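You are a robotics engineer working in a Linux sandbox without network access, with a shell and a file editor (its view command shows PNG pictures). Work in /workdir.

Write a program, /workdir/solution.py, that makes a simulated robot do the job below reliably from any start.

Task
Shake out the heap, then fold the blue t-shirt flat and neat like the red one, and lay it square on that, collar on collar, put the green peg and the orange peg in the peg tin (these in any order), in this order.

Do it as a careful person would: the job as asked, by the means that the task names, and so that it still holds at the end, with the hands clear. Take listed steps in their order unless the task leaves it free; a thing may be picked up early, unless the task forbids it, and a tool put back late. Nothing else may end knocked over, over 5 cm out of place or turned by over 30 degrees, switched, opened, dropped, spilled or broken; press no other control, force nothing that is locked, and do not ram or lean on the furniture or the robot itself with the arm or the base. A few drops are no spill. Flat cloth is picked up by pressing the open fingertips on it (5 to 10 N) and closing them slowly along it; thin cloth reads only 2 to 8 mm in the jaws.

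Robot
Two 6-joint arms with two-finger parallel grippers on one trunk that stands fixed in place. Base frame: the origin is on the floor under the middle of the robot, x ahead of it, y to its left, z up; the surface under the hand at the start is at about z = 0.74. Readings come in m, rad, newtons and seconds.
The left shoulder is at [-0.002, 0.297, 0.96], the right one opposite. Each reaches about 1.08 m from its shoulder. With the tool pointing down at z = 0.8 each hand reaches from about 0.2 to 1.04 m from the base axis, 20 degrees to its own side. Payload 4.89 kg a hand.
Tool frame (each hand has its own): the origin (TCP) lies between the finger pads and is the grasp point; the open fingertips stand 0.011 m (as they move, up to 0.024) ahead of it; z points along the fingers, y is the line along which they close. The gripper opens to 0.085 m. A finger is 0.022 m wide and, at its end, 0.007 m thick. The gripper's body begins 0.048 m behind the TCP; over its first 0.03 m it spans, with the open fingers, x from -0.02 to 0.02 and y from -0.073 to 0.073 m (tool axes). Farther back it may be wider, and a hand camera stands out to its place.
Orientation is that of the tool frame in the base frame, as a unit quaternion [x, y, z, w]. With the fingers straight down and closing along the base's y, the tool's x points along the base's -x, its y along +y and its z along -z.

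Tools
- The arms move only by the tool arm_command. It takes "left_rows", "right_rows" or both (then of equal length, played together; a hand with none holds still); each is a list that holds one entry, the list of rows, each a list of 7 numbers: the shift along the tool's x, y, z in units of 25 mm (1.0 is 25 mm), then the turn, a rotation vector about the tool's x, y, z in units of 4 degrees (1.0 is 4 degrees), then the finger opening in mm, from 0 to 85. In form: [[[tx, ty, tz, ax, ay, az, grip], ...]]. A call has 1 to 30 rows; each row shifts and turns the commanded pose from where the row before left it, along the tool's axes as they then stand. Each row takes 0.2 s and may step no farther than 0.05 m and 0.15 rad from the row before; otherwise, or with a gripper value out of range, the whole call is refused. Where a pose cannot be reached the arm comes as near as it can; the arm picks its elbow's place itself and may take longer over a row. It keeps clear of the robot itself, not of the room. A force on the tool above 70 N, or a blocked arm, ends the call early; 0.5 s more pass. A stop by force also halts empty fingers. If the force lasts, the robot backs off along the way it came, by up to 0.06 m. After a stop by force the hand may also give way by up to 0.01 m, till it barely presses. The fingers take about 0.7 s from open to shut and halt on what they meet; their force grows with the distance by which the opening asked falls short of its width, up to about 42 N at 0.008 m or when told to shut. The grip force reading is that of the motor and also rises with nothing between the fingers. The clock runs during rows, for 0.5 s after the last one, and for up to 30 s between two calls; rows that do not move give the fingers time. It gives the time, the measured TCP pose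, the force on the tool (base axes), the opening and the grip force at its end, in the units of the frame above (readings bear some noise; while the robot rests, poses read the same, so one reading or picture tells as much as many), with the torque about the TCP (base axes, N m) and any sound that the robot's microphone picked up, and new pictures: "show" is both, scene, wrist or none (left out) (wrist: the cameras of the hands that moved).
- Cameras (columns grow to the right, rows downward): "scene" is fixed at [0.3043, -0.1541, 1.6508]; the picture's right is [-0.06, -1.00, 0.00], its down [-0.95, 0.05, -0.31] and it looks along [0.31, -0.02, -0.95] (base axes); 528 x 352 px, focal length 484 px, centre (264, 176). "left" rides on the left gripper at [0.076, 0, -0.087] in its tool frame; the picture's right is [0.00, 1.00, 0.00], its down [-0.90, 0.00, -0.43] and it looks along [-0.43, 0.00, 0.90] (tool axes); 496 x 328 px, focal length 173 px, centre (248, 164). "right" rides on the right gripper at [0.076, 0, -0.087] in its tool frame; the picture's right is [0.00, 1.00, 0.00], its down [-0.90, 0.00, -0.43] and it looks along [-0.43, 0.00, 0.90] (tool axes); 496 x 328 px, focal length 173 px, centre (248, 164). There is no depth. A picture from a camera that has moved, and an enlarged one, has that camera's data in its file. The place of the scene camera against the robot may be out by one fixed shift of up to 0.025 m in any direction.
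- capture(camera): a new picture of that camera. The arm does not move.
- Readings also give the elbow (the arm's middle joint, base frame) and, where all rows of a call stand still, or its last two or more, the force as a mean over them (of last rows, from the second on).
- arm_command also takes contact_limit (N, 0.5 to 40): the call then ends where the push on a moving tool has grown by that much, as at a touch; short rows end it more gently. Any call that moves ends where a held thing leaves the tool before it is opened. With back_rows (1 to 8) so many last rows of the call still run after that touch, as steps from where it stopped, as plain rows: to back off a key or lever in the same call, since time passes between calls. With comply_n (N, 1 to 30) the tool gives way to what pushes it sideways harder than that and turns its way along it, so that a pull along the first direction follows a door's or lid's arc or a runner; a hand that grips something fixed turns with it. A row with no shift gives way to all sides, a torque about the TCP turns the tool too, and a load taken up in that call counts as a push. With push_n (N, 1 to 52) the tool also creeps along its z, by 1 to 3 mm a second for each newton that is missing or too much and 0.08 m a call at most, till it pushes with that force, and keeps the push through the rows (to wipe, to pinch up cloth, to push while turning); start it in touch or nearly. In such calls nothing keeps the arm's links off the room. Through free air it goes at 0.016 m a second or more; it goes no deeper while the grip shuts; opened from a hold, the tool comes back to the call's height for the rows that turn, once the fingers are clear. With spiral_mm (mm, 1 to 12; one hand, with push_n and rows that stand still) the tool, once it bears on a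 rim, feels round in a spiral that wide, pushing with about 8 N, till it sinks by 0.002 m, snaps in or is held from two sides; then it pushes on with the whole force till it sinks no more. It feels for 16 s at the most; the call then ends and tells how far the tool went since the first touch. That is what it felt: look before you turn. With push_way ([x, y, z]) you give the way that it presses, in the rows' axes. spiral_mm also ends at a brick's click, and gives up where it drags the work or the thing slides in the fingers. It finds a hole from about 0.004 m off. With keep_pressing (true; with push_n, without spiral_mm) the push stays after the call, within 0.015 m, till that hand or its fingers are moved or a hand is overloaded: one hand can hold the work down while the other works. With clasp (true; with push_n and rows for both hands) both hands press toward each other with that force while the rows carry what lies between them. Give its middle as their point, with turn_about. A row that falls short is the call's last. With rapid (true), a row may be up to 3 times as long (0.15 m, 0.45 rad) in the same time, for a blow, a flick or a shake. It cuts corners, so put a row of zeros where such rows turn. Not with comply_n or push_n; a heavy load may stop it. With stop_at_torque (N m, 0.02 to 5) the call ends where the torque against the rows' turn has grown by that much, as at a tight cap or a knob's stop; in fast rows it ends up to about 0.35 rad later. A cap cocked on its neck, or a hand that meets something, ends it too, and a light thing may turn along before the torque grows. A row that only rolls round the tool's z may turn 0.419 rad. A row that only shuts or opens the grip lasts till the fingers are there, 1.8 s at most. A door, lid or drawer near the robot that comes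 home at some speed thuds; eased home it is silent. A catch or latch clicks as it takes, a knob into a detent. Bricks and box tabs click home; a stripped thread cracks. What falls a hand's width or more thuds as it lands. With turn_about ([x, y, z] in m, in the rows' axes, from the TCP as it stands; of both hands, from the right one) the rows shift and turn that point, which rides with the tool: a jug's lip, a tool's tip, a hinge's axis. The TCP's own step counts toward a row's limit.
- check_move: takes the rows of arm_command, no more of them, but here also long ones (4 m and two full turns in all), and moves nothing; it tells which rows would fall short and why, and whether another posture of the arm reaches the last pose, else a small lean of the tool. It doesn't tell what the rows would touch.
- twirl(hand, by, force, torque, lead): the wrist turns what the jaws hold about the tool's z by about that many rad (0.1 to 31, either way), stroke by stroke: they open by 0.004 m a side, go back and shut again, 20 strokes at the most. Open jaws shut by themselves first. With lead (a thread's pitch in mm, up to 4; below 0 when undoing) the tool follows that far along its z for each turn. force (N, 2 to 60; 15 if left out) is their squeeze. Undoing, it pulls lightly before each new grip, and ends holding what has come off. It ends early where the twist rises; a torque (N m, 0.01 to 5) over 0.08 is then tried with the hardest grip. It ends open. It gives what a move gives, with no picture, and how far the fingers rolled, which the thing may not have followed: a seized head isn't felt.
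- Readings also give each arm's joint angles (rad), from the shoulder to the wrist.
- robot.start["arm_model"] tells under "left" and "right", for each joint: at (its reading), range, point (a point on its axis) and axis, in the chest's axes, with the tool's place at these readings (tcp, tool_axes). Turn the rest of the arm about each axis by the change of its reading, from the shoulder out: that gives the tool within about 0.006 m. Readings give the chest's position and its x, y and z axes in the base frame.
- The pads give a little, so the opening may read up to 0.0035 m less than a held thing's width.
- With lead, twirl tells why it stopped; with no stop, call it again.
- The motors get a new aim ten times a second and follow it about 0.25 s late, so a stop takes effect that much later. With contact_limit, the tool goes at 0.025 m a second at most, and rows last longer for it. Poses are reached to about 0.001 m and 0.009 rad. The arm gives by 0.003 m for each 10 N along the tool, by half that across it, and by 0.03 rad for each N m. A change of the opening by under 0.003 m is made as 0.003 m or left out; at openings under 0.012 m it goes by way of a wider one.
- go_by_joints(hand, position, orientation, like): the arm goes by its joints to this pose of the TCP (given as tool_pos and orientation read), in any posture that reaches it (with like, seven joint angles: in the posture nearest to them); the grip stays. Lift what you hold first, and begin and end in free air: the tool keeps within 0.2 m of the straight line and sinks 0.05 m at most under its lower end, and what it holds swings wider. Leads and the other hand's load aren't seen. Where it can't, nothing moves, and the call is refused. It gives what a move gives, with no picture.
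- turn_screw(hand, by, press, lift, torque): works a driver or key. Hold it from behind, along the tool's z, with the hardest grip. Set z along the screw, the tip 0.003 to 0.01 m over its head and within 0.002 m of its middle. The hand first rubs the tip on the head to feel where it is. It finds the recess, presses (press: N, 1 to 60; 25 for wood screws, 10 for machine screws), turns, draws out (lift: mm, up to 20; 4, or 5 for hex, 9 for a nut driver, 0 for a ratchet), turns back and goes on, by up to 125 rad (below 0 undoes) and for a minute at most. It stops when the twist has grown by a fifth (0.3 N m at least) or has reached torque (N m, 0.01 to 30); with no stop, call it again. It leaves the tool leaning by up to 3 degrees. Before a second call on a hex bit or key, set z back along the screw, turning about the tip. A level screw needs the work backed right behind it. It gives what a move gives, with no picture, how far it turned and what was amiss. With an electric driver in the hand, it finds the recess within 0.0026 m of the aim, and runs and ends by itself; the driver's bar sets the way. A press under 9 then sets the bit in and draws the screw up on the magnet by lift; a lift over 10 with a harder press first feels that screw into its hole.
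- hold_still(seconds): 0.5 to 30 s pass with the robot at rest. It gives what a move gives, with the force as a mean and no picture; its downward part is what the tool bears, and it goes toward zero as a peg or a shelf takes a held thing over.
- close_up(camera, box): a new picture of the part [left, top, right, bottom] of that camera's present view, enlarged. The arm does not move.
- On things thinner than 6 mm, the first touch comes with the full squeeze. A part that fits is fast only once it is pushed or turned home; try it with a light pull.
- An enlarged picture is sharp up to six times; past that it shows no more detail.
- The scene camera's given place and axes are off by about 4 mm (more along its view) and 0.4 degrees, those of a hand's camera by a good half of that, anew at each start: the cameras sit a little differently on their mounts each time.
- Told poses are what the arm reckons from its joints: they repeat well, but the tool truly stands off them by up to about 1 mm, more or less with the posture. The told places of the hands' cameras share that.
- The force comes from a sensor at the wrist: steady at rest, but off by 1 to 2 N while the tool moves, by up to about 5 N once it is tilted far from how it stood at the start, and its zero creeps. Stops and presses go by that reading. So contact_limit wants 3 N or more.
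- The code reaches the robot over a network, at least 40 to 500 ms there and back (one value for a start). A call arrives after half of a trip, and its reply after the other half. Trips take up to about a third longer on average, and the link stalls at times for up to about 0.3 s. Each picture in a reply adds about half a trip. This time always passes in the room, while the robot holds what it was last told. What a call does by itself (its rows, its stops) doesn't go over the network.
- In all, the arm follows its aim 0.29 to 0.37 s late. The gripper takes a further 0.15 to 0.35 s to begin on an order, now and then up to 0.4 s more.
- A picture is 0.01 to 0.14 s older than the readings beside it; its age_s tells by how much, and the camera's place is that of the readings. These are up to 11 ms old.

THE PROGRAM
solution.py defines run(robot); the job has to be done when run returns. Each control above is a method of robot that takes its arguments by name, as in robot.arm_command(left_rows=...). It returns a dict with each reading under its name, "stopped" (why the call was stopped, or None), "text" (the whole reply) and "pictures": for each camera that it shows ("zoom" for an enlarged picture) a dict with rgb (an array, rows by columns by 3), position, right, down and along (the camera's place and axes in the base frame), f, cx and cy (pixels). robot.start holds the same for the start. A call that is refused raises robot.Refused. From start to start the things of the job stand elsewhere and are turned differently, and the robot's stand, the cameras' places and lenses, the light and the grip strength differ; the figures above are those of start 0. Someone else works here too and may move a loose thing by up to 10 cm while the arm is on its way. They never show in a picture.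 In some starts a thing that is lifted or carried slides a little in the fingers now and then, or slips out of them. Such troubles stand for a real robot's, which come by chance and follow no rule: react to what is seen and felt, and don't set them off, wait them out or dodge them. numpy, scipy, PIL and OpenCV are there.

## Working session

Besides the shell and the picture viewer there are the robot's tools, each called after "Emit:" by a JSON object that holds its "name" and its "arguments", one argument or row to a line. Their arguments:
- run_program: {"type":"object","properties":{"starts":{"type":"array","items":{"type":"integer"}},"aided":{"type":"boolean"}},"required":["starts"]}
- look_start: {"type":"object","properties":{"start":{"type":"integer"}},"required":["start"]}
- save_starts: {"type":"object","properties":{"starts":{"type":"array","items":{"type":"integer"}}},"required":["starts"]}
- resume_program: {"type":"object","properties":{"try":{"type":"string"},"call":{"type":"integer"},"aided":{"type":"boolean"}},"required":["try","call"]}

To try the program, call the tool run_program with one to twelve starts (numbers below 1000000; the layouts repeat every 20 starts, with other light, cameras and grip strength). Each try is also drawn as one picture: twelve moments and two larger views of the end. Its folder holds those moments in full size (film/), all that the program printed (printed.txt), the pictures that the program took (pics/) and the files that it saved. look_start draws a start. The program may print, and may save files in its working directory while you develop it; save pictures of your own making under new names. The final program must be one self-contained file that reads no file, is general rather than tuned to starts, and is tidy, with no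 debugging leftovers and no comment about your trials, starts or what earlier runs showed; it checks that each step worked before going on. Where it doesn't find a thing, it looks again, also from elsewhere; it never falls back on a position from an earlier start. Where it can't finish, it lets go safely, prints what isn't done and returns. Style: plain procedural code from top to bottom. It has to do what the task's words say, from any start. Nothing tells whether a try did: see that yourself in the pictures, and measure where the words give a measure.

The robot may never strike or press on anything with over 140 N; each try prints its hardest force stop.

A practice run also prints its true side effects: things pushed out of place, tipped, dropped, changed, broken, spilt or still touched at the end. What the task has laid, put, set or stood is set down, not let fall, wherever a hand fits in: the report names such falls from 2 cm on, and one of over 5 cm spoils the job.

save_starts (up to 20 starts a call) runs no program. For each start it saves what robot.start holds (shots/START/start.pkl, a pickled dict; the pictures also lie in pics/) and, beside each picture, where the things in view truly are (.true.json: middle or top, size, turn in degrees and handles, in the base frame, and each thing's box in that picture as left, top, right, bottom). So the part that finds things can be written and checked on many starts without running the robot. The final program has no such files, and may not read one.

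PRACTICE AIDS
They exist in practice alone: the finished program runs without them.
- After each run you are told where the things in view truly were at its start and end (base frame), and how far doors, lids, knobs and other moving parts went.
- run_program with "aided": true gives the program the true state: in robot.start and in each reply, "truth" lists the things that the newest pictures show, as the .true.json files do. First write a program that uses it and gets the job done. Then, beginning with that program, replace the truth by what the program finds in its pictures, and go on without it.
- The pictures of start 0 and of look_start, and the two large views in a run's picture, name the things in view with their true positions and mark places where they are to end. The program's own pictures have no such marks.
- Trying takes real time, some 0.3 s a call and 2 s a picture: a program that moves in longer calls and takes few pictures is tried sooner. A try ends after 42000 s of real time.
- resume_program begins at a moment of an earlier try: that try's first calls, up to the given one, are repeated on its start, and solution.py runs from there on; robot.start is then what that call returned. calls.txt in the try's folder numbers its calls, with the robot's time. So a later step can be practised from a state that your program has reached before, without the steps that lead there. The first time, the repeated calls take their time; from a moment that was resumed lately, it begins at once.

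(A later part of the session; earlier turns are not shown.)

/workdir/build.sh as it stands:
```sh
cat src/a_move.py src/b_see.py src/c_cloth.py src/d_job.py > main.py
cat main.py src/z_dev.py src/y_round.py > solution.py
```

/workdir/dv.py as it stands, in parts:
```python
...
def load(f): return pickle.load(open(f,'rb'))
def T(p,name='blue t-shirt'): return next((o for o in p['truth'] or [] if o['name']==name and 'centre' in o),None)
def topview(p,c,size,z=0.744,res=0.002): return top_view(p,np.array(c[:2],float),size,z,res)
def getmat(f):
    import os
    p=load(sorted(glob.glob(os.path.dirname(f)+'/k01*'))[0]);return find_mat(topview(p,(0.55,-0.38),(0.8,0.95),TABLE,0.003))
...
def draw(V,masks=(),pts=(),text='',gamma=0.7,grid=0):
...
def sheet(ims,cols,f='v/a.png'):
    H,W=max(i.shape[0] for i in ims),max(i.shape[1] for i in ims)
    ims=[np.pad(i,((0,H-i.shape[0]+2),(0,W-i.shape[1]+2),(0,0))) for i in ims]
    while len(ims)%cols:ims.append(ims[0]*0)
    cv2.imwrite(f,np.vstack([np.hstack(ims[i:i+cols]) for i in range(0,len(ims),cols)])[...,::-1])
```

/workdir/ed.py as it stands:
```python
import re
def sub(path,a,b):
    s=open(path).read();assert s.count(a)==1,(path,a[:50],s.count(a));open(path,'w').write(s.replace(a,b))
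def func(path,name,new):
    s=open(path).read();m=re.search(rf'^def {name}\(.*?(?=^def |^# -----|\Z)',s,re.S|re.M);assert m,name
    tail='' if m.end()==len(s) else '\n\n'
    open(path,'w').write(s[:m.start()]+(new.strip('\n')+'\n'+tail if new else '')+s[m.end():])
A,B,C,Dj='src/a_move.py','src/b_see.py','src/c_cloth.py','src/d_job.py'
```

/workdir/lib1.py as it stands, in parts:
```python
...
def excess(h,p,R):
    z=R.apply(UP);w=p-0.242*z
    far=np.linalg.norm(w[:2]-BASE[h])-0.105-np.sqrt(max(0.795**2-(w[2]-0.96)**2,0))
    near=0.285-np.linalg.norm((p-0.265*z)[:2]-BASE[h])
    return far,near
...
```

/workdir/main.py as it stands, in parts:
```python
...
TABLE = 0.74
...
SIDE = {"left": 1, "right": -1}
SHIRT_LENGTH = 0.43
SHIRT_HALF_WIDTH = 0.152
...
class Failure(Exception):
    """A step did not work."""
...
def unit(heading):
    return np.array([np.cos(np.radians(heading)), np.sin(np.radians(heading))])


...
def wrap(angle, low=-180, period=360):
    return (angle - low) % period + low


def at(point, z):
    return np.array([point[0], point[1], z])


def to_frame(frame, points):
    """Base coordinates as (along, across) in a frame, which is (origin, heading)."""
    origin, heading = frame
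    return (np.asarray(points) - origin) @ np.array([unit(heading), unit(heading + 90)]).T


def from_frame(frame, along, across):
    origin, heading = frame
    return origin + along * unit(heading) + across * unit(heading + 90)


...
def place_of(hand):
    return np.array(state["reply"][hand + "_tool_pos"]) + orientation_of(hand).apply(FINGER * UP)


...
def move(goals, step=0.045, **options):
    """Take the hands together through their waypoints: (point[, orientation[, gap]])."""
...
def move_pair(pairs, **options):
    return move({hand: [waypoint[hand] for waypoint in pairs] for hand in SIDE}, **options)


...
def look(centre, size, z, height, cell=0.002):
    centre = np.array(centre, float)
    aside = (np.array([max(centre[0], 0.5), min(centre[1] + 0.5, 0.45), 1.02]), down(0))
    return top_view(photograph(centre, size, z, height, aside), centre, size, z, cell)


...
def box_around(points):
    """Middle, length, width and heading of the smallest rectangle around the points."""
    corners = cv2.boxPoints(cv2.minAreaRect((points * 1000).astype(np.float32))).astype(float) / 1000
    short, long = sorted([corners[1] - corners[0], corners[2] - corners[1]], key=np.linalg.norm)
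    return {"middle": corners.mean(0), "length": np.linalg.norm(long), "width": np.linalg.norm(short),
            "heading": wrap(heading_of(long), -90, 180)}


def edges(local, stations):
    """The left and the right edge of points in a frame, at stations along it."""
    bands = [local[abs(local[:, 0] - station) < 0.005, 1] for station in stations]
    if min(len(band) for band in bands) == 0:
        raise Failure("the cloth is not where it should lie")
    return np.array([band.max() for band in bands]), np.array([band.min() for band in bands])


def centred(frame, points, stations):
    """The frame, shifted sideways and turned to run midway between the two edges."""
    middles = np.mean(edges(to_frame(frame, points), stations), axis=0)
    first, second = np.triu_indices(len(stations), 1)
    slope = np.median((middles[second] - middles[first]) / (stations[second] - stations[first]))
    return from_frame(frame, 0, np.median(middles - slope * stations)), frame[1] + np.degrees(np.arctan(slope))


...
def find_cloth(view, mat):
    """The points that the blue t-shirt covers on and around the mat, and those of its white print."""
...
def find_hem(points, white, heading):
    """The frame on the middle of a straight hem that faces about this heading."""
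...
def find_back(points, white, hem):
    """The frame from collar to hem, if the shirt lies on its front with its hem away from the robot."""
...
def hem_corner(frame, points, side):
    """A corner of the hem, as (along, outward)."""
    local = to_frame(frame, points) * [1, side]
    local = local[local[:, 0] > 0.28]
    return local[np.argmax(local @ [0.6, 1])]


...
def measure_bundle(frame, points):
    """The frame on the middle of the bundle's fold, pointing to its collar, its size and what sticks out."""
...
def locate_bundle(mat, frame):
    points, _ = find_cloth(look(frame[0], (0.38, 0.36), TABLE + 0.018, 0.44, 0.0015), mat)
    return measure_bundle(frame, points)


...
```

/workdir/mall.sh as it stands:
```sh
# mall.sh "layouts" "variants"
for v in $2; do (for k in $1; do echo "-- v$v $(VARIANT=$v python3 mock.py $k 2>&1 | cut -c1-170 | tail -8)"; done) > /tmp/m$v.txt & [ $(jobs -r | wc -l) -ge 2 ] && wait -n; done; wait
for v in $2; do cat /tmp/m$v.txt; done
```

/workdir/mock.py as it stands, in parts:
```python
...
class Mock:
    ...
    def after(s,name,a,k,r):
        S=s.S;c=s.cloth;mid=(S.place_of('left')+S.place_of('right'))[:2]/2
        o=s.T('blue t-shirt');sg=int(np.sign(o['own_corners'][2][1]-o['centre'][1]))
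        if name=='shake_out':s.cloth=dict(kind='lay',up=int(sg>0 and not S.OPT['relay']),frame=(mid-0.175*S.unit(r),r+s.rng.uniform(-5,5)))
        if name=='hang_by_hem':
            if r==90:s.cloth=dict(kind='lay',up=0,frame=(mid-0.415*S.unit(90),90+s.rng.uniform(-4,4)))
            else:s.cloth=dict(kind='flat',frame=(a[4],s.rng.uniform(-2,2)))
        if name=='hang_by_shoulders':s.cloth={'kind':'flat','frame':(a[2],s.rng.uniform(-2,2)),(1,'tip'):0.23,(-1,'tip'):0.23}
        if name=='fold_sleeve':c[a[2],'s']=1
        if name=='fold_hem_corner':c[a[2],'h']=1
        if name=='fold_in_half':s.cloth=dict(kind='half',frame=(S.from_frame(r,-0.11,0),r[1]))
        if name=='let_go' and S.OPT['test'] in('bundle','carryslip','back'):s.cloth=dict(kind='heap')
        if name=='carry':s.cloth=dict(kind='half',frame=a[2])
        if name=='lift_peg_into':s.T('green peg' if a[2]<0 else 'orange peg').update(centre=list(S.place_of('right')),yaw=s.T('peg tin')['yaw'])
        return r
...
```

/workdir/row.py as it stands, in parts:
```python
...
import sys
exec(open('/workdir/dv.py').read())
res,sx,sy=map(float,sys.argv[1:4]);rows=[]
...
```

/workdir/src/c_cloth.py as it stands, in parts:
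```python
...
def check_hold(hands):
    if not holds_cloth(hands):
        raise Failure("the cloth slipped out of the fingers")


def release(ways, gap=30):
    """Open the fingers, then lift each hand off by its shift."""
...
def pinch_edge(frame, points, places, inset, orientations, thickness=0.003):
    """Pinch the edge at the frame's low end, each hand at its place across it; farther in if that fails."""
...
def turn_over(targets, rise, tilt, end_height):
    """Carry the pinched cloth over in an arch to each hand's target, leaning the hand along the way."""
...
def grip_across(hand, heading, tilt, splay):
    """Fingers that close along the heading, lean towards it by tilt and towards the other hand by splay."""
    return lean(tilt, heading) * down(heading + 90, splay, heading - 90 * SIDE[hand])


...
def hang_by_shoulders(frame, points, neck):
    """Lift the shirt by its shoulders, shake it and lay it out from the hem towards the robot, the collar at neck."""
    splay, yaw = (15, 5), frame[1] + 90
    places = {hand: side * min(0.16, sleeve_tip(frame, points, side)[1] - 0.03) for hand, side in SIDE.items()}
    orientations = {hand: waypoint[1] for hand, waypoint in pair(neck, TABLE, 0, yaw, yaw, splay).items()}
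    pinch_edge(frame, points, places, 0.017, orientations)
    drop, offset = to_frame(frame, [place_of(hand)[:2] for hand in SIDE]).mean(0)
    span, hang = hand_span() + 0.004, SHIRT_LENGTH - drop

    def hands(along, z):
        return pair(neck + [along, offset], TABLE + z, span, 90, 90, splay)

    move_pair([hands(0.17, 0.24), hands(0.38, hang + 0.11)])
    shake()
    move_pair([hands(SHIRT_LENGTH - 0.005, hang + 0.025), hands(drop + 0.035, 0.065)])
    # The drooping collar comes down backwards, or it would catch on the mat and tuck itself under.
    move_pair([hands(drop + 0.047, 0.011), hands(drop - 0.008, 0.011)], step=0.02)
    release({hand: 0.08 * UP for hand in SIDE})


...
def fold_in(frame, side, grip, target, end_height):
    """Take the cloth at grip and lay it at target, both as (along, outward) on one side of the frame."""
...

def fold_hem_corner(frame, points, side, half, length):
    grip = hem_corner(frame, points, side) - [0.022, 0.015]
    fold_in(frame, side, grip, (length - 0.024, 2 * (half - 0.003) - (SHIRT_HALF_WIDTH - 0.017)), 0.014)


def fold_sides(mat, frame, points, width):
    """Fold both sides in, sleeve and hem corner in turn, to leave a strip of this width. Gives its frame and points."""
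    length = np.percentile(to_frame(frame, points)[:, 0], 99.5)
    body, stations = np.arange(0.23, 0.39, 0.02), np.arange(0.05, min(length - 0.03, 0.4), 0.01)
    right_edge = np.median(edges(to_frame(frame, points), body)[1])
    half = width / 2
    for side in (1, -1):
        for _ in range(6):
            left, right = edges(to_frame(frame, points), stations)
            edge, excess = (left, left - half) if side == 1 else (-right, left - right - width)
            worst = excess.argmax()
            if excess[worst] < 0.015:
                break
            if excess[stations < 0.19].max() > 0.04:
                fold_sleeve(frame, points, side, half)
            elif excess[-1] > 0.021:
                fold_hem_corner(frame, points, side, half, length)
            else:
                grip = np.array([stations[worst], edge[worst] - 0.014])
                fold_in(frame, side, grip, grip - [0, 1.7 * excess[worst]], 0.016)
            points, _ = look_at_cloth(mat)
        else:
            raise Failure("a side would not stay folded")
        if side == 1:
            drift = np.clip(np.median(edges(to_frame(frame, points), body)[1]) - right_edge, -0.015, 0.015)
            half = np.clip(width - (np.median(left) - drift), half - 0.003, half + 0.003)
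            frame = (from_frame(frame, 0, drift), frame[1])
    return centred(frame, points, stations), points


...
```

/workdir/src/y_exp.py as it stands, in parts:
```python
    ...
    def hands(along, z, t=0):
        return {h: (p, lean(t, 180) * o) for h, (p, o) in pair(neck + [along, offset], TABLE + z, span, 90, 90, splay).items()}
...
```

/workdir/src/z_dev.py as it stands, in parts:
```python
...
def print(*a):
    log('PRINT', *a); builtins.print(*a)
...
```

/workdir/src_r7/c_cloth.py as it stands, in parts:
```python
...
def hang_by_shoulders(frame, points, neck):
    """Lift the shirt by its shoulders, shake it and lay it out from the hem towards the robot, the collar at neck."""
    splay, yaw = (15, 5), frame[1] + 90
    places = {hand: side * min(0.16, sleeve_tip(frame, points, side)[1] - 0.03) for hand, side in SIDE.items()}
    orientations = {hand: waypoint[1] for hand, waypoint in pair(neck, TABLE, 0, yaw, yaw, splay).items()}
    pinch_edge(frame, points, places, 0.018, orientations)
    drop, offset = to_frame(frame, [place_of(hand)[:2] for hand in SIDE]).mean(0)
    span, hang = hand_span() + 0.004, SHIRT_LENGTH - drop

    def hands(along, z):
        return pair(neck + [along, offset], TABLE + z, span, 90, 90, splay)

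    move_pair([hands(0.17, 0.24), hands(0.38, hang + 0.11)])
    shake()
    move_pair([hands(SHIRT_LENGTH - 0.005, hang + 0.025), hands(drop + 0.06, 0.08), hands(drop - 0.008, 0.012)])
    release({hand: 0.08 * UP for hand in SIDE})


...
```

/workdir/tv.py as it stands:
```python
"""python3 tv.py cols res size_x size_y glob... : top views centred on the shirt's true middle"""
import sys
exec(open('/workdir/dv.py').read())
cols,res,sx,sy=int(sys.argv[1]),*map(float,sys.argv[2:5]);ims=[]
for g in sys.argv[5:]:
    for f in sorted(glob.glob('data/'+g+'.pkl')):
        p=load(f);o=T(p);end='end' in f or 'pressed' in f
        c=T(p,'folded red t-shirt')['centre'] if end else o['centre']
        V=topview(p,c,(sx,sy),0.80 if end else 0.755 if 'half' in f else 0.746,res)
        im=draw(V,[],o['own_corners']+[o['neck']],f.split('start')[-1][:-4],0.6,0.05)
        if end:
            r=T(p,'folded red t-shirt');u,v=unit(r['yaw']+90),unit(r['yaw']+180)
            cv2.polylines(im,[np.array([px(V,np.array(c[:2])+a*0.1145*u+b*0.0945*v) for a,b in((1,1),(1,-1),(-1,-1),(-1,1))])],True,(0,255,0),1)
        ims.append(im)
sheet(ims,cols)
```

View /workdir/v/a.png

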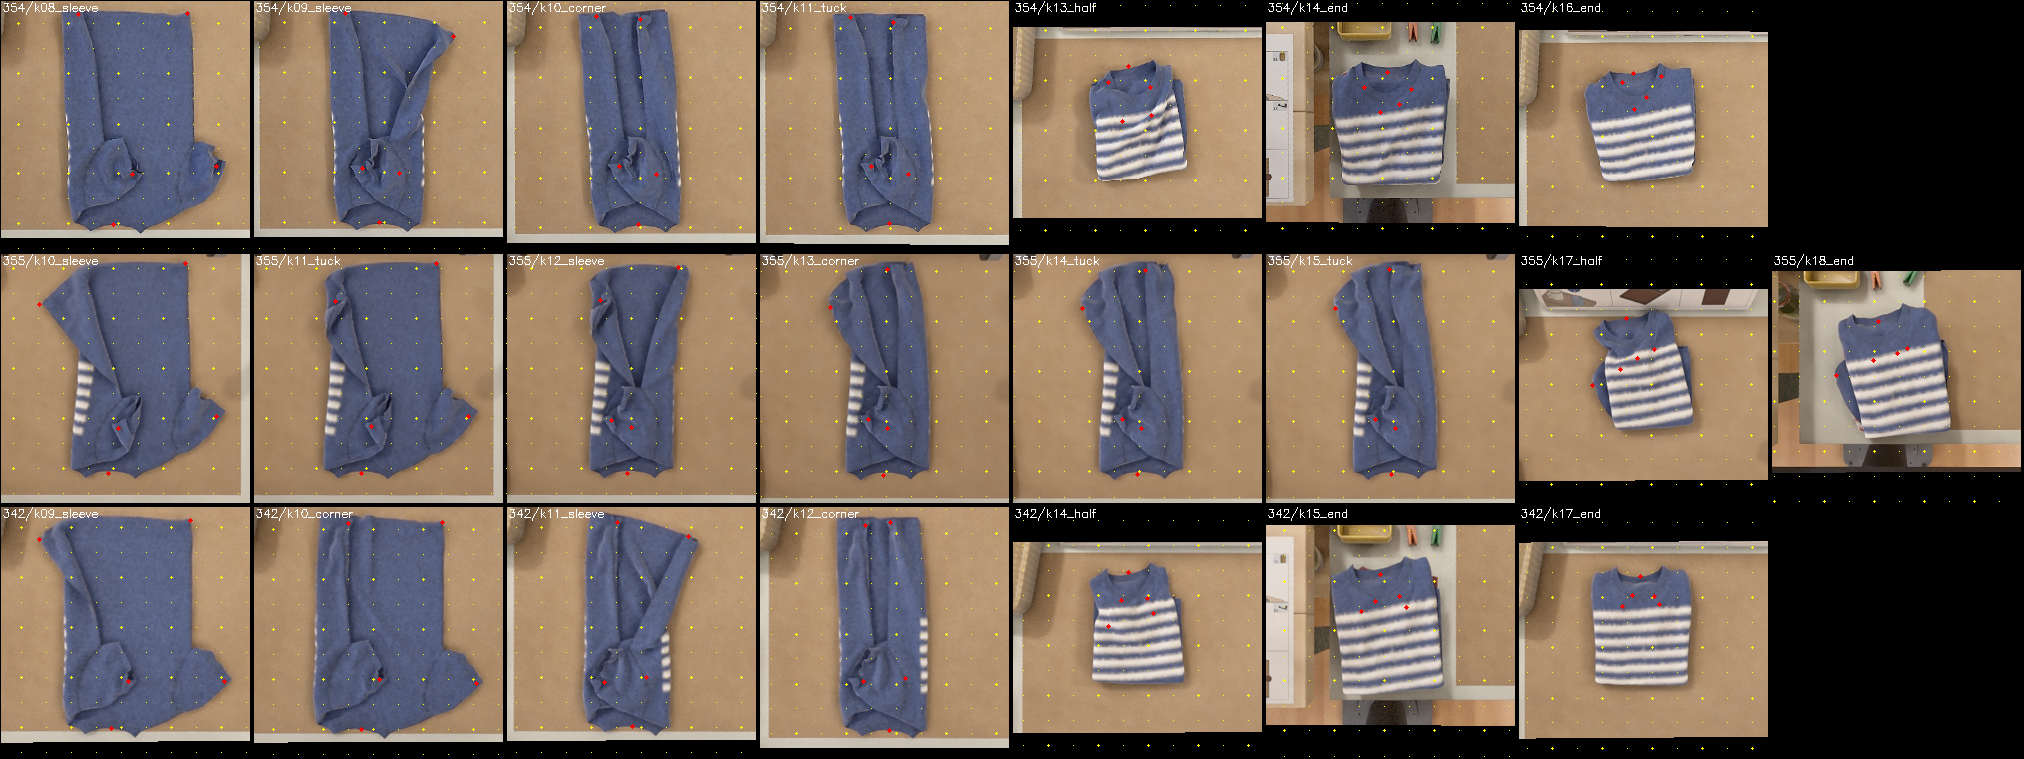

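```bash
cd /workdir; python3 tv.py 6 0.001 0.3 0.28 '012_start30[0136]/k*_half' '012_start31[01367]/k*_half' '013_start3*/k*_half' '014_start3*/k*_half' '014_start3[45][245]/k1[458]_end'; grep -v "seen\|^ *find\|lies_fl" data/014_start355/log.txt | sed -n '/fold_in\|fold_sleeve\|fold_hem\|sleeve_tip/p' | grep -v release | cut -c1-140 | head -44
```

```text
     sleeve_tip -> [0.118 0.227]
     sleeve_tip -> [0.123 0.233]
     sleeve_tip -> [0.079 0.202]
     sleeve_tip -> [0.121 0.227]
     sleeve_tip -> [0.141 0.217]
49 fold_in/pinch t=175.8 r:[ 0.421 -0.198  0.745] F[ 0 -1  0] o=36.4  
50 fold_in/pinch t=184.1 r:[ 0.422 -0.198  0.743] F[-1 -1  8] o=5.6  
51 fold_in/turn_over t=187.3 r:[ 0.399 -0.419  0.752] F[ 2 -1 -1] o=5.6  
55 fold_in/pinch t=195.8 r:[ 0.629 -0.272  0.744] F[ 0 -1  0] o=35.5  
56 fold_in/pinch t=199.9 r:[ 0.63  -0.271  0.743] F[ 0 -2  7] o=2.4  
57 fold_in/turn_over t=202.0 r:[ 0.629 -0.357  0.753] F[ 1 -1  0] o=2.4  
     sleeve_tip -> [0.126 0.231]
61 fold_in/pinch t=210.7 r:[ 0.408 -0.606  0.746] F[ 0 -1  0] o=36.0  
62 fold_in/pinch t=215.2 r:[ 0.409 -0.605  0.742] F[-1  0 10] o=2.9  
63 fold_in/turn_over t=217.7 r:[ 0.399 -0.36   0.758] F[-1  0  1] o=2.9  
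67 fold_in/pinch t=226.0 r:[ 0.677 -0.499  0.744] F[ 0 -1  0] o=36.0  
68 fold_in/pinch t=230.7 r:[ 0.677 -0.499  0.743] F[1 1 7] o=4.0  
69 fold_in/turn_over t=232.8 r:[ 0.691 -0.42   0.751] F[-2  0  2] o=3.6  
73 fold_in/pinch t=241.1 r:[ 0.642 -0.459  0.746] F[ 0 -1  3] o=35.5  
74 fold_in/pinch t=245.6 r:[ 0.643 -0.459  0.744] F[1 1 7] o=0.0  
78 fold_in/pinch t=254.7 r:[ 0.65  -0.456  0.746] F[0 0 2] o=36.4  
79 fold_in/pinch t=258.6 r:[ 0.65  -0.455  0.743] F[-1  0  7] o=1.6  
80 fold_in/turn_over t=260.8 r:[ 0.651 -0.423  0.754] F[-2  0  1] o=1.6  
84 fold_in_half/pinch t=269.9 l:[ 0.305 -0.342  0.748] F[0 1 2] o=36.0  
85 fold_in_half/pinch t=278.4 l:[ 0.306 -0.343  0.744] F[-1  0  7] o=2.4  
86 fold_in_half t=279.9 l:[ 0.306 -0.342  0.749] F[-1  0  2] o=2.4  
87 fold_in_half/pinch t=283.8 r:[ 0.32  -0.465  0.751] F[ 0 -1  1] o=36.4  
88 fold_in_half/pinch t=292.3 r:[ 0.321 -0.465  0.745] F[1 1 7] o=6.0  
89 fold_in_half t=293.2 r:[ 0.32  -0.465  0.749] F[1 0 0] o=5.6  
90 fold_in_half t=294.3 l:[ 0.291 -0.343  0.78 ] F[-1  0  0] o=2.4 r:[ 0.306 -0.467  0.781] F[ 1  0 -1] o=5.6  
91 fold_in_half/turn_over t=297.8 l:[ 0.691 -0.305  0.76 ] F[-1  0  2] o=2.4 r:[ 0.7   -0.428  0.76 ] F[0 0 0] o=5.6  
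```

View /workdir/v/a.png

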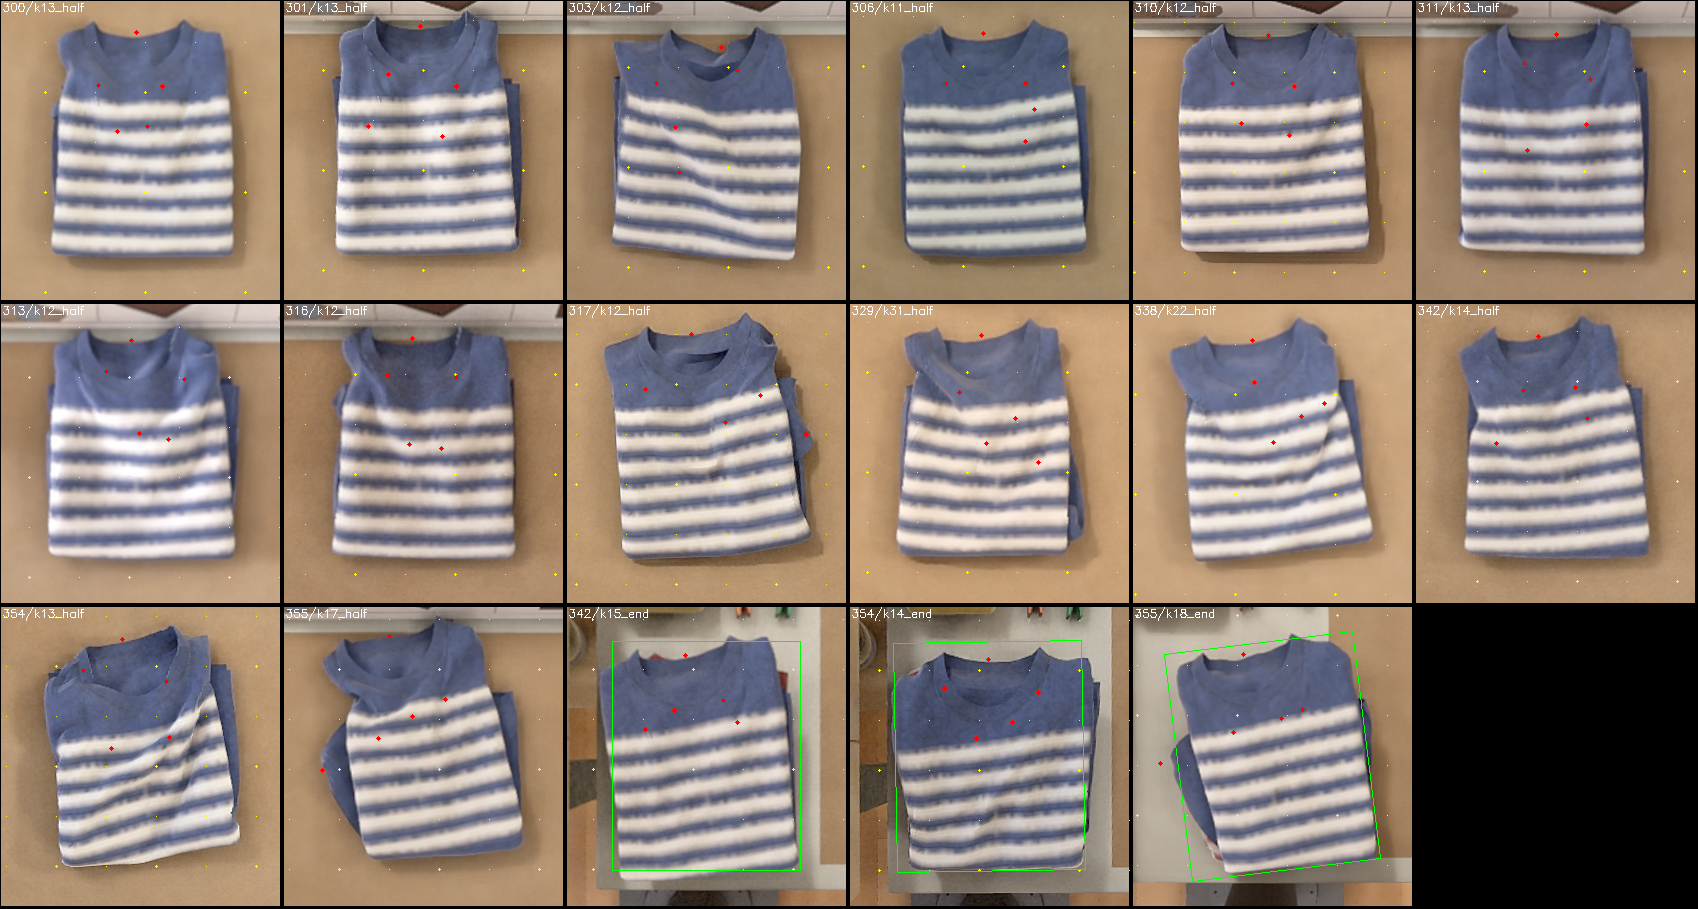

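```bash
cd /workdir; sed -n '/^def fold_in_half/,/^# ---/p' src_r7/c_cloth.py; grep -n "OPT = " -A1 src_r7/*.py | cut -c1-260; grep "fold_in_half\|PRINT" data/012_start319/log.txt | cut -c1-200 | head -12;  grep "fold_in_half\|PRINT" data/012_start307/log.txt | cut -c1-200 | head -12; grep "^[0-9 ]*[A-Za-z]* *{" data/012_start*/log.txt | cut -c1-200
```

```text
def fold_in_half(frame, points):
    """Take the strip by its shoulders and lay them over the hem. Gives the frame where the bundle should lie."""
    length = np.percentile(to_frame(frame, points)[:, 0], 99.5)
    left, right = edges(to_frame(frame, points), [0.045])
    places = {"left": max(left[0] - 0.02, 0.06), "right": min(right[0] + 0.02, -0.06)}
    orientations = {hand: grip_across(hand, frame[1], 0, {"left": 20, "right": 4}) for hand in SIDE}
    pinch_edge(frame, points, places, 0.02, orientations, 0.007)
    drop = np.mean(to_frame(frame, [place_of(hand)[:2] for hand in SIDE])[:, 0])
    back = max(0.015, from_frame(frame, length, 0)[0] - 0.73)
    move({hand: [(place_of(hand) + at(-back * unit(frame[1]), 0.04),)] for hand in SIDE}, step=0.02)
    targets = {hand: from_frame(frame, length - back - drop + OPT["over"], places[hand]) for hand in SIDE}
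    turn_over(targets, 0.115, {"left": 0, "right": 3}, 0.02)
    check_hold(SIDE)
    release({hand: at(0.015 * unit(frame[1]), 0.07) for hand in SIDE})
    return from_frame(frame, length - back - 0.1, 0), frame[1]


# ---------------------------------------------------------------- carrying the folded shirt
src_r7/y_round.py:3:OPT = dict(relay=1, width=0.004, over=0.03, grip=0.062, lift=0.045, cross=0.035, test='', pegs=0)
src_r7/y_round.py-4-PILES = [(0.456, -0.006), (0.35, 0.056), (0.413, -0.013), (0.363, 0.067), (0.461, 0.009), (0.406, 0.001), (0.409, 0.037), (0.412, 0.018), (0.42, -0.02), (0.414, -0.053),
59 fold_in_half/pinch t=188.8 l:[ 0.327 -0.338  0.754] F[-1  1  1] o=36.0 r:[ 0.327 -0.469  0.752] F[0 0 1] o=36.0  
60 fold_in_half/pinch t=198.8 l:[ 0.329 -0.342  0.747] F[0 1 8] o=2.0 r:[ 0.328 -0.468  0.745] F[ 0 -2  6] o=2.0  
61 fold_in_half t=200.2 l:[ 0.313 -0.343  0.784] F[ 0  0 -1] o=2.0 r:[ 0.313 -0.469  0.783] F[ 0  0 -1] o=2.0  
62 fold_in_half/turn_over t=204.2 l:[ 0.707 -0.303  0.76 ] F[-1  1  1] o=1.5 r:[ 0.717 -0.436  0.759] F[0 0 0] o=2.0  
63 fold_in_half/release t=207.4 l:[ 0.722 -0.301  0.831] F[-2  1  0] o=29.9 r:[ 0.732 -0.434  0.83 ] F[0 0 0] o=29.9  
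PRINT While working on the t-shirt, the bundle came out untidy.
57 fold_in_half/pinch t=187.9 l:[ 0.339 -0.261  0.753] F[0 1 0] o=36.4 r:[ 0.324 -0.405  0.751] F[-1  0  0] o=35.6  
58 fold_in_half/pinch t=202.4 l:[ 0.34  -0.265  0.745] F[1 3 6] o=0.0 r:[ 0.325 -0.404  0.745] F[ 1 -1  7] o=2.0  
60 fold_in_half/pinch t=208.0 l:[ 0.349 -0.261  0.753] F[1 2 1] o=36.0 r:[ 0.333 -0.404  0.751] F[-1  0  1] o=36.0  
61 fold_in_half/pinch t=217.7 l:[ 0.349 -0.266  0.746] F[2 3 6] o=7.5 r:[ 0.333 -0.403  0.744] F[ 0 -1  7] o=3.2  
62 fold_in_half t=219.8 l:[ 0.333 -0.266  0.782] F[ 2  1 -1] o=3.2 r:[ 0.317 -0.403  0.782] F[0 0 0] o=2.9  
63 fold_in_half/turn_over t=223.6 l:[ 0.704 -0.253  0.76 ] F[1 0 1] o=3.2 r:[ 0.708 -0.393  0.758] F[0 0 1] o=2.9  
64 fold_in_half/release t=226.5 l:[ 0.719 -0.253  0.83 ] F[1 1 0] o=30.4 r:[ 0.723 -0.393  0.828] F[0 1 0] o=29.6  
PRINT While working on the t-shirt, the bundle came out untidy.
data/012_start300/log.txt:0 1 {'relay': 1, 'width': 0.004, 'over': 0.03, 'grip': 0.062, 'lift': 0.025, 'cross': 0.018, 'test': '', 'pegs': 0}
data/012_start300/log.txt:     hanging {'name': 'blue t-shirt', 'centre': [0.572, 0.0, 0.941], 'corners': [[0.55, 0.087, 0.968], [0.566, -0.088, 1.044], [0.621, -0.085, 0.844], [0.609, 0.093, 0.839]],
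data/012_start300/log.txt:     {'name': 'blue t-shirt', 'centre': [0.449, -0.008, 0.795], 'corners': [[0.34, 0.075, 0.798], [0.35, -0.102, 0.799], [0.556, -0.104, 0.79], [0.549, 0.101, 0.785]], 'top_z
data/012_start301/log.txt:     hanging {'name': 'blue t-shirt', 'centre': [0.471, 0.058, 0.95], 'corners': [[0.458, 0.148, 1.03], [0.463, -0.035, 1.036], [0.514, -0.024, 0.852], [0.504, 0.149, 0.855]]
data/012_start301/log.txt:     {'name': 'blue t-shirt', 'centre': [0.337, 0.061, 0.793], 'corners': [[0.235, 0.145, 0.806], [0.237, -0.028, 0.803], [0.46, -0.018, 0.795], [0.445, 0.155, 0.781]], 'top_
data/012_start303/log.txt:3 1 {'relay': 1, 'width': 0.004, 'over': 0.03, 'grip': 0.062, 'lift': 0.045, 'cross': 0.035, 'test': '', 'pegs': 0}
data/012_start303/log.txt:     hanging {'name': 'blue t-shirt', 'centre': [0.475, 0.076, 0.939], 'corners': [[0.461, 0.163, 1.023], [0.468, -0.015, 1.02], [0.525, -0.011, 0.844], [0.517, 0.168, 0.847]
data/012_start303/log.txt:     {'name': 'blue t-shirt', 'centre': [0.354, 0.074, 0.796], 'corners': [[0.255, 0.156, 0.801], [0.257, -0.019, 0.801], [0.463, -0.028, 0.788], [0.453, 0.173, 0.8]], 'top_z
data/012_start310/log.txt:     hanging {'name': 'blue t-shirt', 'centre': [0.465, 0.124, 0.943], 'corners': [[0.443, 0.21, 0.96], [0.452, 0.039, 0.986], [0.51, 0.034, 0.856], [0.491, 0.215, 0.855]], '
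data/012_start310/log.txt:     {'name': 'blue t-shirt', 'centre': [0.34, 0.117, 0.795], 'corners': [[0.239, 0.2, 0.806], [0.252, 0.017, 0.79], [0.456, 0.028, 0.792], [0.425, 0.224, 0.795]], 'top_z': 0
data/012_start311/log.txt:11 1 {'relay': 1, 'width': 0.004, 'over': 0.03, 'grip': 0.071, 'lift': 0.045, 'cross': 0.035, 'test': '', 'pegs': 0}
data/012_start311/log.txt:     hanging {'name': 'blue t-shirt', 'centre': [0.473, 0.095, 0.945], 'corners': [[0.446, 0.179, 0.975], [0.466, 0.001, 0.926], [0.521, 0.018, 0.857], [0.505, 0.203, 0.876]]
data/012_start311/log.txt:     {'name': 'blue t-shirt', 'centre': [0.345, 0.084, 0.795], 'corners': [[0.242, 0.164, 0.804], [0.259, -0.015, 0.797], [0.461, 0.008, 0.805], [0.413, 0.201, 0.796]], 'top_
data/012_start313/log.txt:     hanging {'name': 'blue t-shirt', 'centre': [0.469, -0.056, 0.947], 'corners': [[0.453, -0.148, 0.989], [0.505, -0.131, 0.85], [0.508, 0.047, 0.852], [0.455, 0.029, 0.94]
data/012_start313/log.txt:     {'name': 'blue t-shirt', 'centre': [0.343, -0.054, 0.795], 'corners': [[0.243, 0.028, 0.804], [0.244, -0.145, 0.798], [0.458, -0.137, 0.794], [0.438, 0.052, 0.779]], 'to
data/012_start316/log.txt:     hanging {'name': 'blue t-shirt', 'centre': [0.468, 0.009, 0.936], 'corners': [[0.431, 0.095, 0.909], [0.469, -0.086, 0.848], [0.524, -0.069, 0.84], [0.501, 0.099, 0.835]
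data/012_start316/log.txt:     {'name': 'blue t-shirt', 'centre': [0.353, -0.005, 0.796], 'corners': [[0.246, 0.075, 0.794], [0.263, -0.101, 0.791], [0.467, -0.087, 0.792], [0.452, 0.1, 0.789]], 'top_
data/012_start317/log.txt:17 1 {'relay': 1, 'width': 0.004, 'over': 0.03, 'grip': 0.062, 'lift': 0.045, 'cross': 0.035, 'test': '', 'pegs': 0}
data/012_start317/log.txt:     hanging {'name': 'blue t-shirt', 'centre': [0.586, -0.082, 0.952], 'corners': [[0.574, 0.007, 1.027], [0.563, -0.172, 0.939], [0.627, -0.162, 0.858], [0.63, 0.016, 0.851
data/012_start317/log.txt:     {'name': 'blue t-shirt', 'centre': [0.451, -0.07, 0.795], 'corners': [[0.367, 0.03, 0.797], [0.347, -0.152, 0.8], [0.563, -0.158, 0.797], [0.566, 0.028, 0.787]], 'top_z'
data/012_start319/log.txt:19 1 {'relay': 1, 'width': 0.004, 'over': 0.03, 'grip': 0.062, 'lift': 0.025, 'cross': 0.018, 'test': '', 'pegs': 0}
```

```bash
cd /workdir; cat > /tmp/e9.py <<'E'
exec(open('/workdir/dv.py').read())
mm=lambda a:np.round(np.array(a)*1000).astype(int);ims=[]
for d in sorted(glob.glob('data/01[1-4]_start*')):
    fs=sorted(glob.glob(d+'/k*.pkl'));M=getmat(fs[0])
    for i,f in enumerate(fs):
        if not f.endswith('_half.pkl'):continue
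        g=[x for x in fs[:i] if x.endswith(('corner.pkl','tuck.pkl','sleeve.pkl'))][-1]
        t=[x for x in fs[:i] if x.endswith('top.pkl')][-1]
        P,W=find_cloth(topview(load(t),M['middle'],(0.54,0.62),0.745),M)
        try:
            fr=find_back(P,W,find_hem(P,W,0))
            P,W=find_cloth(topview(load(g),M['middle'],(0.54,0.62),0.745),M)
            st=np.arange(0.05,0.4,0.01);l,r=edges(to_frame(fr,P),st)
            p=load(f);o=T(p);V=topview(p,o['centre'],(0.38,0.36),0.758,0.0015);P,W=find_cloth(V,M)
            b=measure_bundle((np.array(o['centre'][:2]),fr[1]),P);L=to_frame(b['frame'],P);K=to_frame(b['frame'],W)
            wb=box_around(W);F=(wb['middle'],wrap(wb['heading']+90,-45,90));L2=to_frame(F,P);K2=to_frame(F,W)
            print(f[5:8],f[14:-9],'Lbulge',mm((l-np.median(l)).max()),'Rbulge',mm((np.median(r)-r).max()),'w top/hem',mm(np.median((l-r)[:12])),mm((l-r)[-12:].max()),'| exc',mm(b['excess']),'out L/R',mm(L[:,1].max()-K[:,1].max()),mm(K[:,1].min()-L[:,1].min()),'box',mm(L2[:,1].max()-K2[:,1].max()),mm(K2[:,1].min()-L2[:,1].min()),'sw',mm(np.ptp(K2[:,1])))
        except Exception as e: print(f,e);continue
        if f[14:17] in('317','329','338','301','313','355','319','342','303'):
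            p=load(g);ims.append(draw(topview(p,T(p)['centre'],(0.48,0.28),0.746,0.0013),[],T(p)['own_corners'],g[14:-4],0.6))
sheet(ims,9)
E
python3 /tmp/e9.py
```

```text
011 283/k13 Lbulge 21 Rbulge 11 w top/hem 184 188 | exc 1 out L/R 6 6 box 6 6 sw 177
011 286/k11 Lbulge 20 Rbulge 10 w top/hem 183 188 | exc 2 out L/R 11 6 box 16 6 sw 182
011 288/k12 Lbulge 18 Rbulge 2 w top/hem 172 184 | exc 10 out L/R 17 6 box 17 6 sw 171
011 290/k12 Lbulge 9 Rbulge 5 w top/hem 170 176 | exc 1 out L/R 7 7 box 7 6 sw 162
011 293/k11 Lbulge 20 Rbulge 11 w top/hem 182 184 | exc 2 out L/R 6 6 box 6 6 sw 171
011 295/k12 Lbulge 4 Rbulge 2 w top/hem 186 190 | exc 6 out L/R 6 8 box 8 8 sw 177
011 296/k12 Lbulge 9 Rbulge 5 w top/hem 184 182 | exc 3 out L/R 6 6 box 6 6 sw 172
011 297/k12 Lbulge 21 Rbulge 3 w top/hem 176 186 | exc 2 out L/R 13 7 box 16 6 sw 171
011 299/k13 Lbulge 15 Rbulge 6 w top/hem 168 170 | exc 5 out L/R 11 7 box 7 8 sw 163
012 300/k13 Lbulge 4 Rbulge 2 w top/hem 176 174 | exc 2 out L/R 6 6 box 6 6 sw 168
012 301/k13 Lbulge 10 Rbulge 2 w top/hem 174 182 | exc 2 out L/R 8 7 box 6 11 sw 173
012 303/k12 Lbulge 5 Rbulge 2 w top/hem 182 178 | exc 2 out L/R 12 7 box 18 7 sw 178
012 306/k11 Lbulge 8 Rbulge 2 w top/hem 180 186 | exc 1 out L/R 6 8 box 6 10 sw 175
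012 307/k12 Lbulge 10 Rbulge 6 w top/hem 184 184 | exc 9 out L/R 15 6 box 10 6 sw 170
012 310/k12 Lbulge 4 Rbulge 3 w top/hem 186 180 | exc 3 out L/R 6 7 box 7 7 sw 173
012 311/k13 Lbulge 10 Rbulge 8 w top/hem 184 186 | exc 2 out L/R 6 6 box 8 6 sw 177
012 313/k12 Lbulge 7 Rbulge 2 w top/hem 184 188 | exc 1 out L/R 6 8 box 6 12 sw 180
012 316/k12 Lbulge 7 Rbulge 3 w top/hem 174 178 | exc 3 out L/R 9 6 box 8 6 sw 169
012 317/k12 Lbulge 20 Rbulge 14 w top/hem 182 188 | exc 10 out L/R 12 14 box 6 20 sw 176
012 319/k12 Lbulge 20 Rbulge 9 w top/hem 176 178 | exc 30 out L/R 30 47 box 13 66 sw 173
013 329/k31 Lbulge 4 Rbulge 7 w top/hem 170 174 | exc 9 out L/R 6 13 box 6 15 sw 165
013 338/k22 Lbulge 15 Rbulge 11 w top/hem 174 174 | exc 9 out L/R 10 6 box 7 8 sw 167
014 342/k14 Lbulge 7 Rbulge 3 w top/hem 176 178 | exc 6 out L/R 11 6 box 6 8 sw 171
014 354/k13 Lbulge 11 Rbulge 6 w top/hem 182 186 | exc 5 out L/R 7 13 box 7 20 sw 177
014 355/k17 Lbulge 36 Rbulge 3 w top/hem 166 182 | exc 11 out L/R 26 9 box 25 18 sw 158
```

View /workdir/v/a.png

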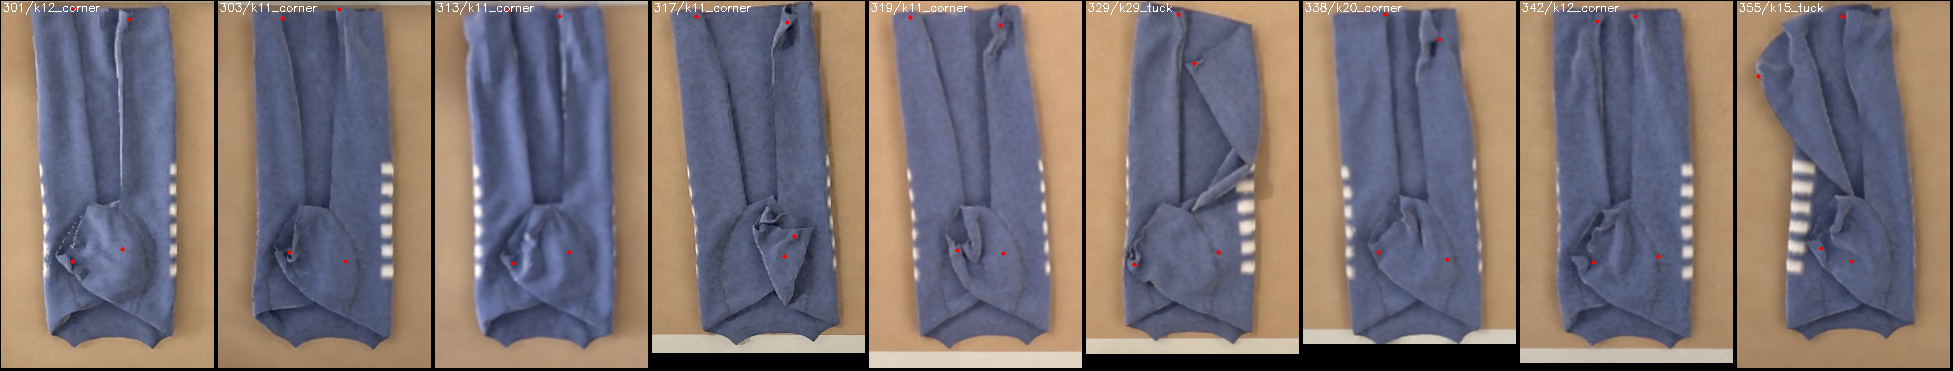

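```bash
cd /workdir; cat > /tmp/ed3.py <<'E'
exec(open('ed.py').read())
sub(C,'''    move_pair([hands(SHIRT_LENGTH - 0.005, hang + 0.025), hands(drop + 0.035, 0.065)])
    # The drooping collar comes down backwards, or it would catch on the mat and tuck itself under.
    move_pair([hands(drop + 0.047, 0.011), hands(drop - 0.008, 0.011)], step=0.02)
''','''    move_pair([hands(SHIRT_LENGTH - 0.005, hang + 0.025), hands(drop + 0.06, 0.08), hands(drop - 0.008, 0.012)])
''')
sub(C,'''    places = {hand: side * min(0.16, sleeve''','''    # Grips farther out or deeper in would leave so much collar free that it tucks itself under.
    places = {hand: side * min(0.155, sleeve''')
sub(C,"pinch_edge(frame, points, places, 0.017, orientations)","pinch_edge(frame, points, places, 0.014, orientations)")
func(C,'fold_in_half','''
def fold_in_half(frame, points):
    """Take the strip by its shoulders and lay them over the hem. Gives the frame where the bundle should lie."""
    length = np.percentile(to_frame(frame, points)[:, 0], 99.5)
    left, right = edges(to_frame(frame, points), [0.045])
    places = {"left": max(left[0] - 0.02, 0.06), "right": min(right[0] + 0.02, -0.06)}
    orientations = {"left": grip_across("left", frame[1], 0, 20), "right": grip_across("right", frame[1], 0, 4)}
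    pinch_edge(frame, points, places, 0.02, orientations, 0.007)
    drop = np.mean(to_frame(frame, [place_of(hand)[:2] for hand in SIDE])[:, 0])
    back = max(0.015, from_frame(frame, length, 0)[0] - 0.73)
    move({hand: [(place_of(hand) + at(-back * unit(frame[1]), 0.04),)] for hand in SIDE}, step=0.02)
    targets = {hand: from_frame(frame, length - back - drop + 0.03, places[hand]) for hand in SIDE}
    turn_over(targets, 0.115, {"left": 0, "right": 3}, 0.02)
    check_hold(SIDE)
    release({hand: at(0.015 * unit(frame[1]), 0.07) for hand in SIDE})
    return from_frame(frame, length - back - 0.1, 0), frame[1]
''')
func(C,'fold_hem_corner','''
def fold_hem_corner(frame, points, side, half, length):
    local = to_frame(frame, points) * [1, side]
    grip = local[np.linalg.norm(local - hem_corner(frame, points, side) + [0.022, 0.015], axis=1) < 0.02].mean(0)
    fold_in(frame, side, grip, (length - 0.024, 2 * (half - 0.003) - (SHIRT_HALF_WIDTH - 0.017)), 0.014)
''')
sub(C,"elif excess[-1] > 0.021:","elif np.interp(hem_corner(frame, points, side)[0], stations, excess) > 0.021:")
func(B,'measure_bundle','''
def measure_bundle(frame, points, white):
    """The frame on the middle of the bundle's fold, pointing to its collar, its size and what sticks out."""
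    if len(white) < 2000:
        raise Failure("its front does not lie on top")
    stations = to_frame(frame, points)[:, 0].min() + np.arange(0.03, 0.17, 0.01)
    frame = centred(frame, points, stations)
    local, stripes = to_frame(frame, points), to_frame(frame, white)[:, 1]
    left, right = edges(local, stations)
    across = np.arange(-0.06, 0.061, 0.01)
    slope, fold = np.polyfit(across, edges(local[:, ::-1], across)[1], 1)
    width = np.median(left - right)
    # The stripes show how wide the top layer is; find_cloth leaves out their outermost 6 mm.
    beside_top = max(local[:, 1].max() - stripes.max(), stripes.min() - local[:, 1].min()) - 0.006
    return {"frame": (from_frame(frame, fold, 0), frame[1] - np.degrees(slope) / 2), "width": width,
            "length": local[:, 0].max() - fold, "askew": np.degrees(slope),
            "excess": max(abs(local[:, 1]).max() - width / 2, beside_top)}
''')
sub(Dj,'''    points, _ = find_cloth(look(frame[0], (0.38, 0.36), TABLE + 0.018, 0.44, 0.0015), mat)
    return measure_bundle(frame, points)
''','''    return measure_bundle(frame, *find_cloth(look(frame[0], (0.38, 0.36), TABLE + 0.018, 0.44, 0.0015), mat))
''')
E
python3 /tmp/ed3.py; sh build.sh; cat > /tmp/e10.py <<'E'
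exec(open('/workdir/dv.py').read())
mm=lambda a:np.round(np.array(a)*1000).astype(int)
out=[]
for d in sorted(glob.glob('data/0[01]*_start*')):
    fs=sorted(glob.glob(d+'/k*.pkl'))
    for f in fs:
        if not f.endswith('_half.pkl'):continue
        try:
            M=getmat(fs[0]);p=load(f);o=T(p);V=topview(p,o['centre'],(0.38,0.36),0.758,0.0015);P,W=find_cloth(V,M)
            b=measure_bundle((np.array(o['centre'][:2]),0),P,W);out.append(f"{f[14:17]}:{len(W)}/{mm(b['excess'])}")
        except Exception as e: out.append(f"{f[14:17]}:{len(W)} {str(e)[:12]}")
print(' '.join(out))
for d in sorted(glob.glob('data/01[2-4]_start*')):
    fs=sorted(glob.glob(d+'/k*.pkl'));M=getmat(fs[0]);fr=None;s=''
    for i,f in enumerate(fs):
        if f.endswith('top.pkl'):
            P,W=find_cloth(topview(load(f),M['middle'],(0.54,0.62),0.745),M);h=find_hem(P,W,0);fr=h and find_back(P,W,h);side=1;n=0
        if f.endswith('sleeve.pkl') and fr:
            P,W=find_cloth(topview(load(f),M['middle'],(0.54,0.62),0.745),M);side=1 if n==0 else -1;n+=1
            st=np.arange(0.05,0.4,0.01);L=to_frame(fr,P)
            try:l,r=edges(L,st)
            except Failure: continue
            ex=l-0.085 if side==1 else l-r-0.17;c=hem_corner(fr,P,side);L=L*[1,side]
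            g=L[np.linalg.norm(L-c+[0.022,0.015],axis=1)<0.02].mean(0)
            s+=f" | old {mm(ex[-1])} new {mm(np.interp(c[0],st,ex))} g {mm(g-c)}"
    print(d[14:],s)
E
python3 /tmp/e10.py; bash mall.sh "19 14" "0"
```

```text
240:6827/44 245:5524/34 246:6573/6 247:7018/57 252:6399/10 253:23 its front do 256:6908/6 258:7141/4 259:6104/25 261:1733 its front do 262:1911 its front do 262:7519/5 263:2064/69 264:2094/70 270:2106/66 270:8285/17 271:1950 its front do 273:1808 its front do 273:0 its front do 274:1851 its front do 274:8499/2 275:1878 its front do 275:0 its front do 276:1659 its front do 277:2068/69 283:7273/2 286:6917/2 288:6838/11 290:7100/1 293:7009/2 295:7283/6 296:7550/2 297:7906/6 299:7406/5 300:7906/1 301:8032/2 303:7433/1 306:7806/2 307:7559/9 310:7308/3 311:7330/2 313:8032/1 316:7437/4 317:7703/10 319:7914/45 329:7487/9 338:7429/9 342:7690/6 354:6221/6 355:6837/20
300  | old 41 new 49 g [-20 -18] | old 50 new 67 g [-21 -17]
301  | old 14 new 14 g [-22 -17] | old 60 new 84 g [-21 -16]
303  | old 13 new 13 g [-22 -17] | old 56 new 56 g [-21 -18]
306  | old 10 new 10 g [-22 -16] | old 72 new 73 g [-18 -20]
307  | old 58 new 58 g [-19 -20] | old 56 new 77 g [-17 -19]
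309  | old 10 new 10 g [-22 -16] | old 32 new 78 g [-21 -18]
310  | old 49 new 49 g [-22 -16] | old 70 new 70 g [-19 -19]
311  | old 56 new 56 g [-19 -20] | old 44 new 79 g [-20 -18]
313  | old 60 new 60 g [-18 -20] | old 60 new 60 g [-21 -18]
316  | old 32 new 53 g [-19 -21] | old 56 new 57 g [-18 -19]
317  | old 12 new 12 g [-22 -16] | old 44 new 68 g [-18 -20]
319  | old 7 new 7 g [-22 -15] | old 54 new 69 g [-15 -21]
325 
329  | old 15 new 15 g [-22 -16] | old 68 new 69 g [-18 -20] | old 48 new 48 g [-18 -20] | old 8 new 78 g [-20 -18]
338  | old 31 new 53 g [-17 -20] | old 44 new 54 g [-17 -19]
339 
339 
342  | old 59 new 59 g [-18 -21] | old 52 new 53 g [-20 -20]
354  | old 14 new 14 g [-22 -17] | old 82 new 82 g [-19 -20]
355  | old 17 new 49 g [-18 -20] | old 30 new 30 g [-22 -16]
-- v0 While working on the t-shirt, its front does not lie on top.
flat at 807.1999999999977
While working on the t-shirt, its front does not lie on top.
flat at 981.8999999999963
While working on the t-shirt, its front does not lie on top.
Not done: folding and stacking the blue t-shirt, since it does not lie neat and square on the red one.
test over
time 1064 calls 419 (np.float64(0.092), 'left', 5, array([0.618, 0.051, 0.934]), 'look')
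-- v0 ===== 14
flat at 77.9
While working on the t-shirt, its front does not lie on top.
flat at 228.9000000000002
test over
time 229 calls 92 (np.float64(0.09), 'left', 5, array([0.619, 0.055, 0.934]), 'look')
```

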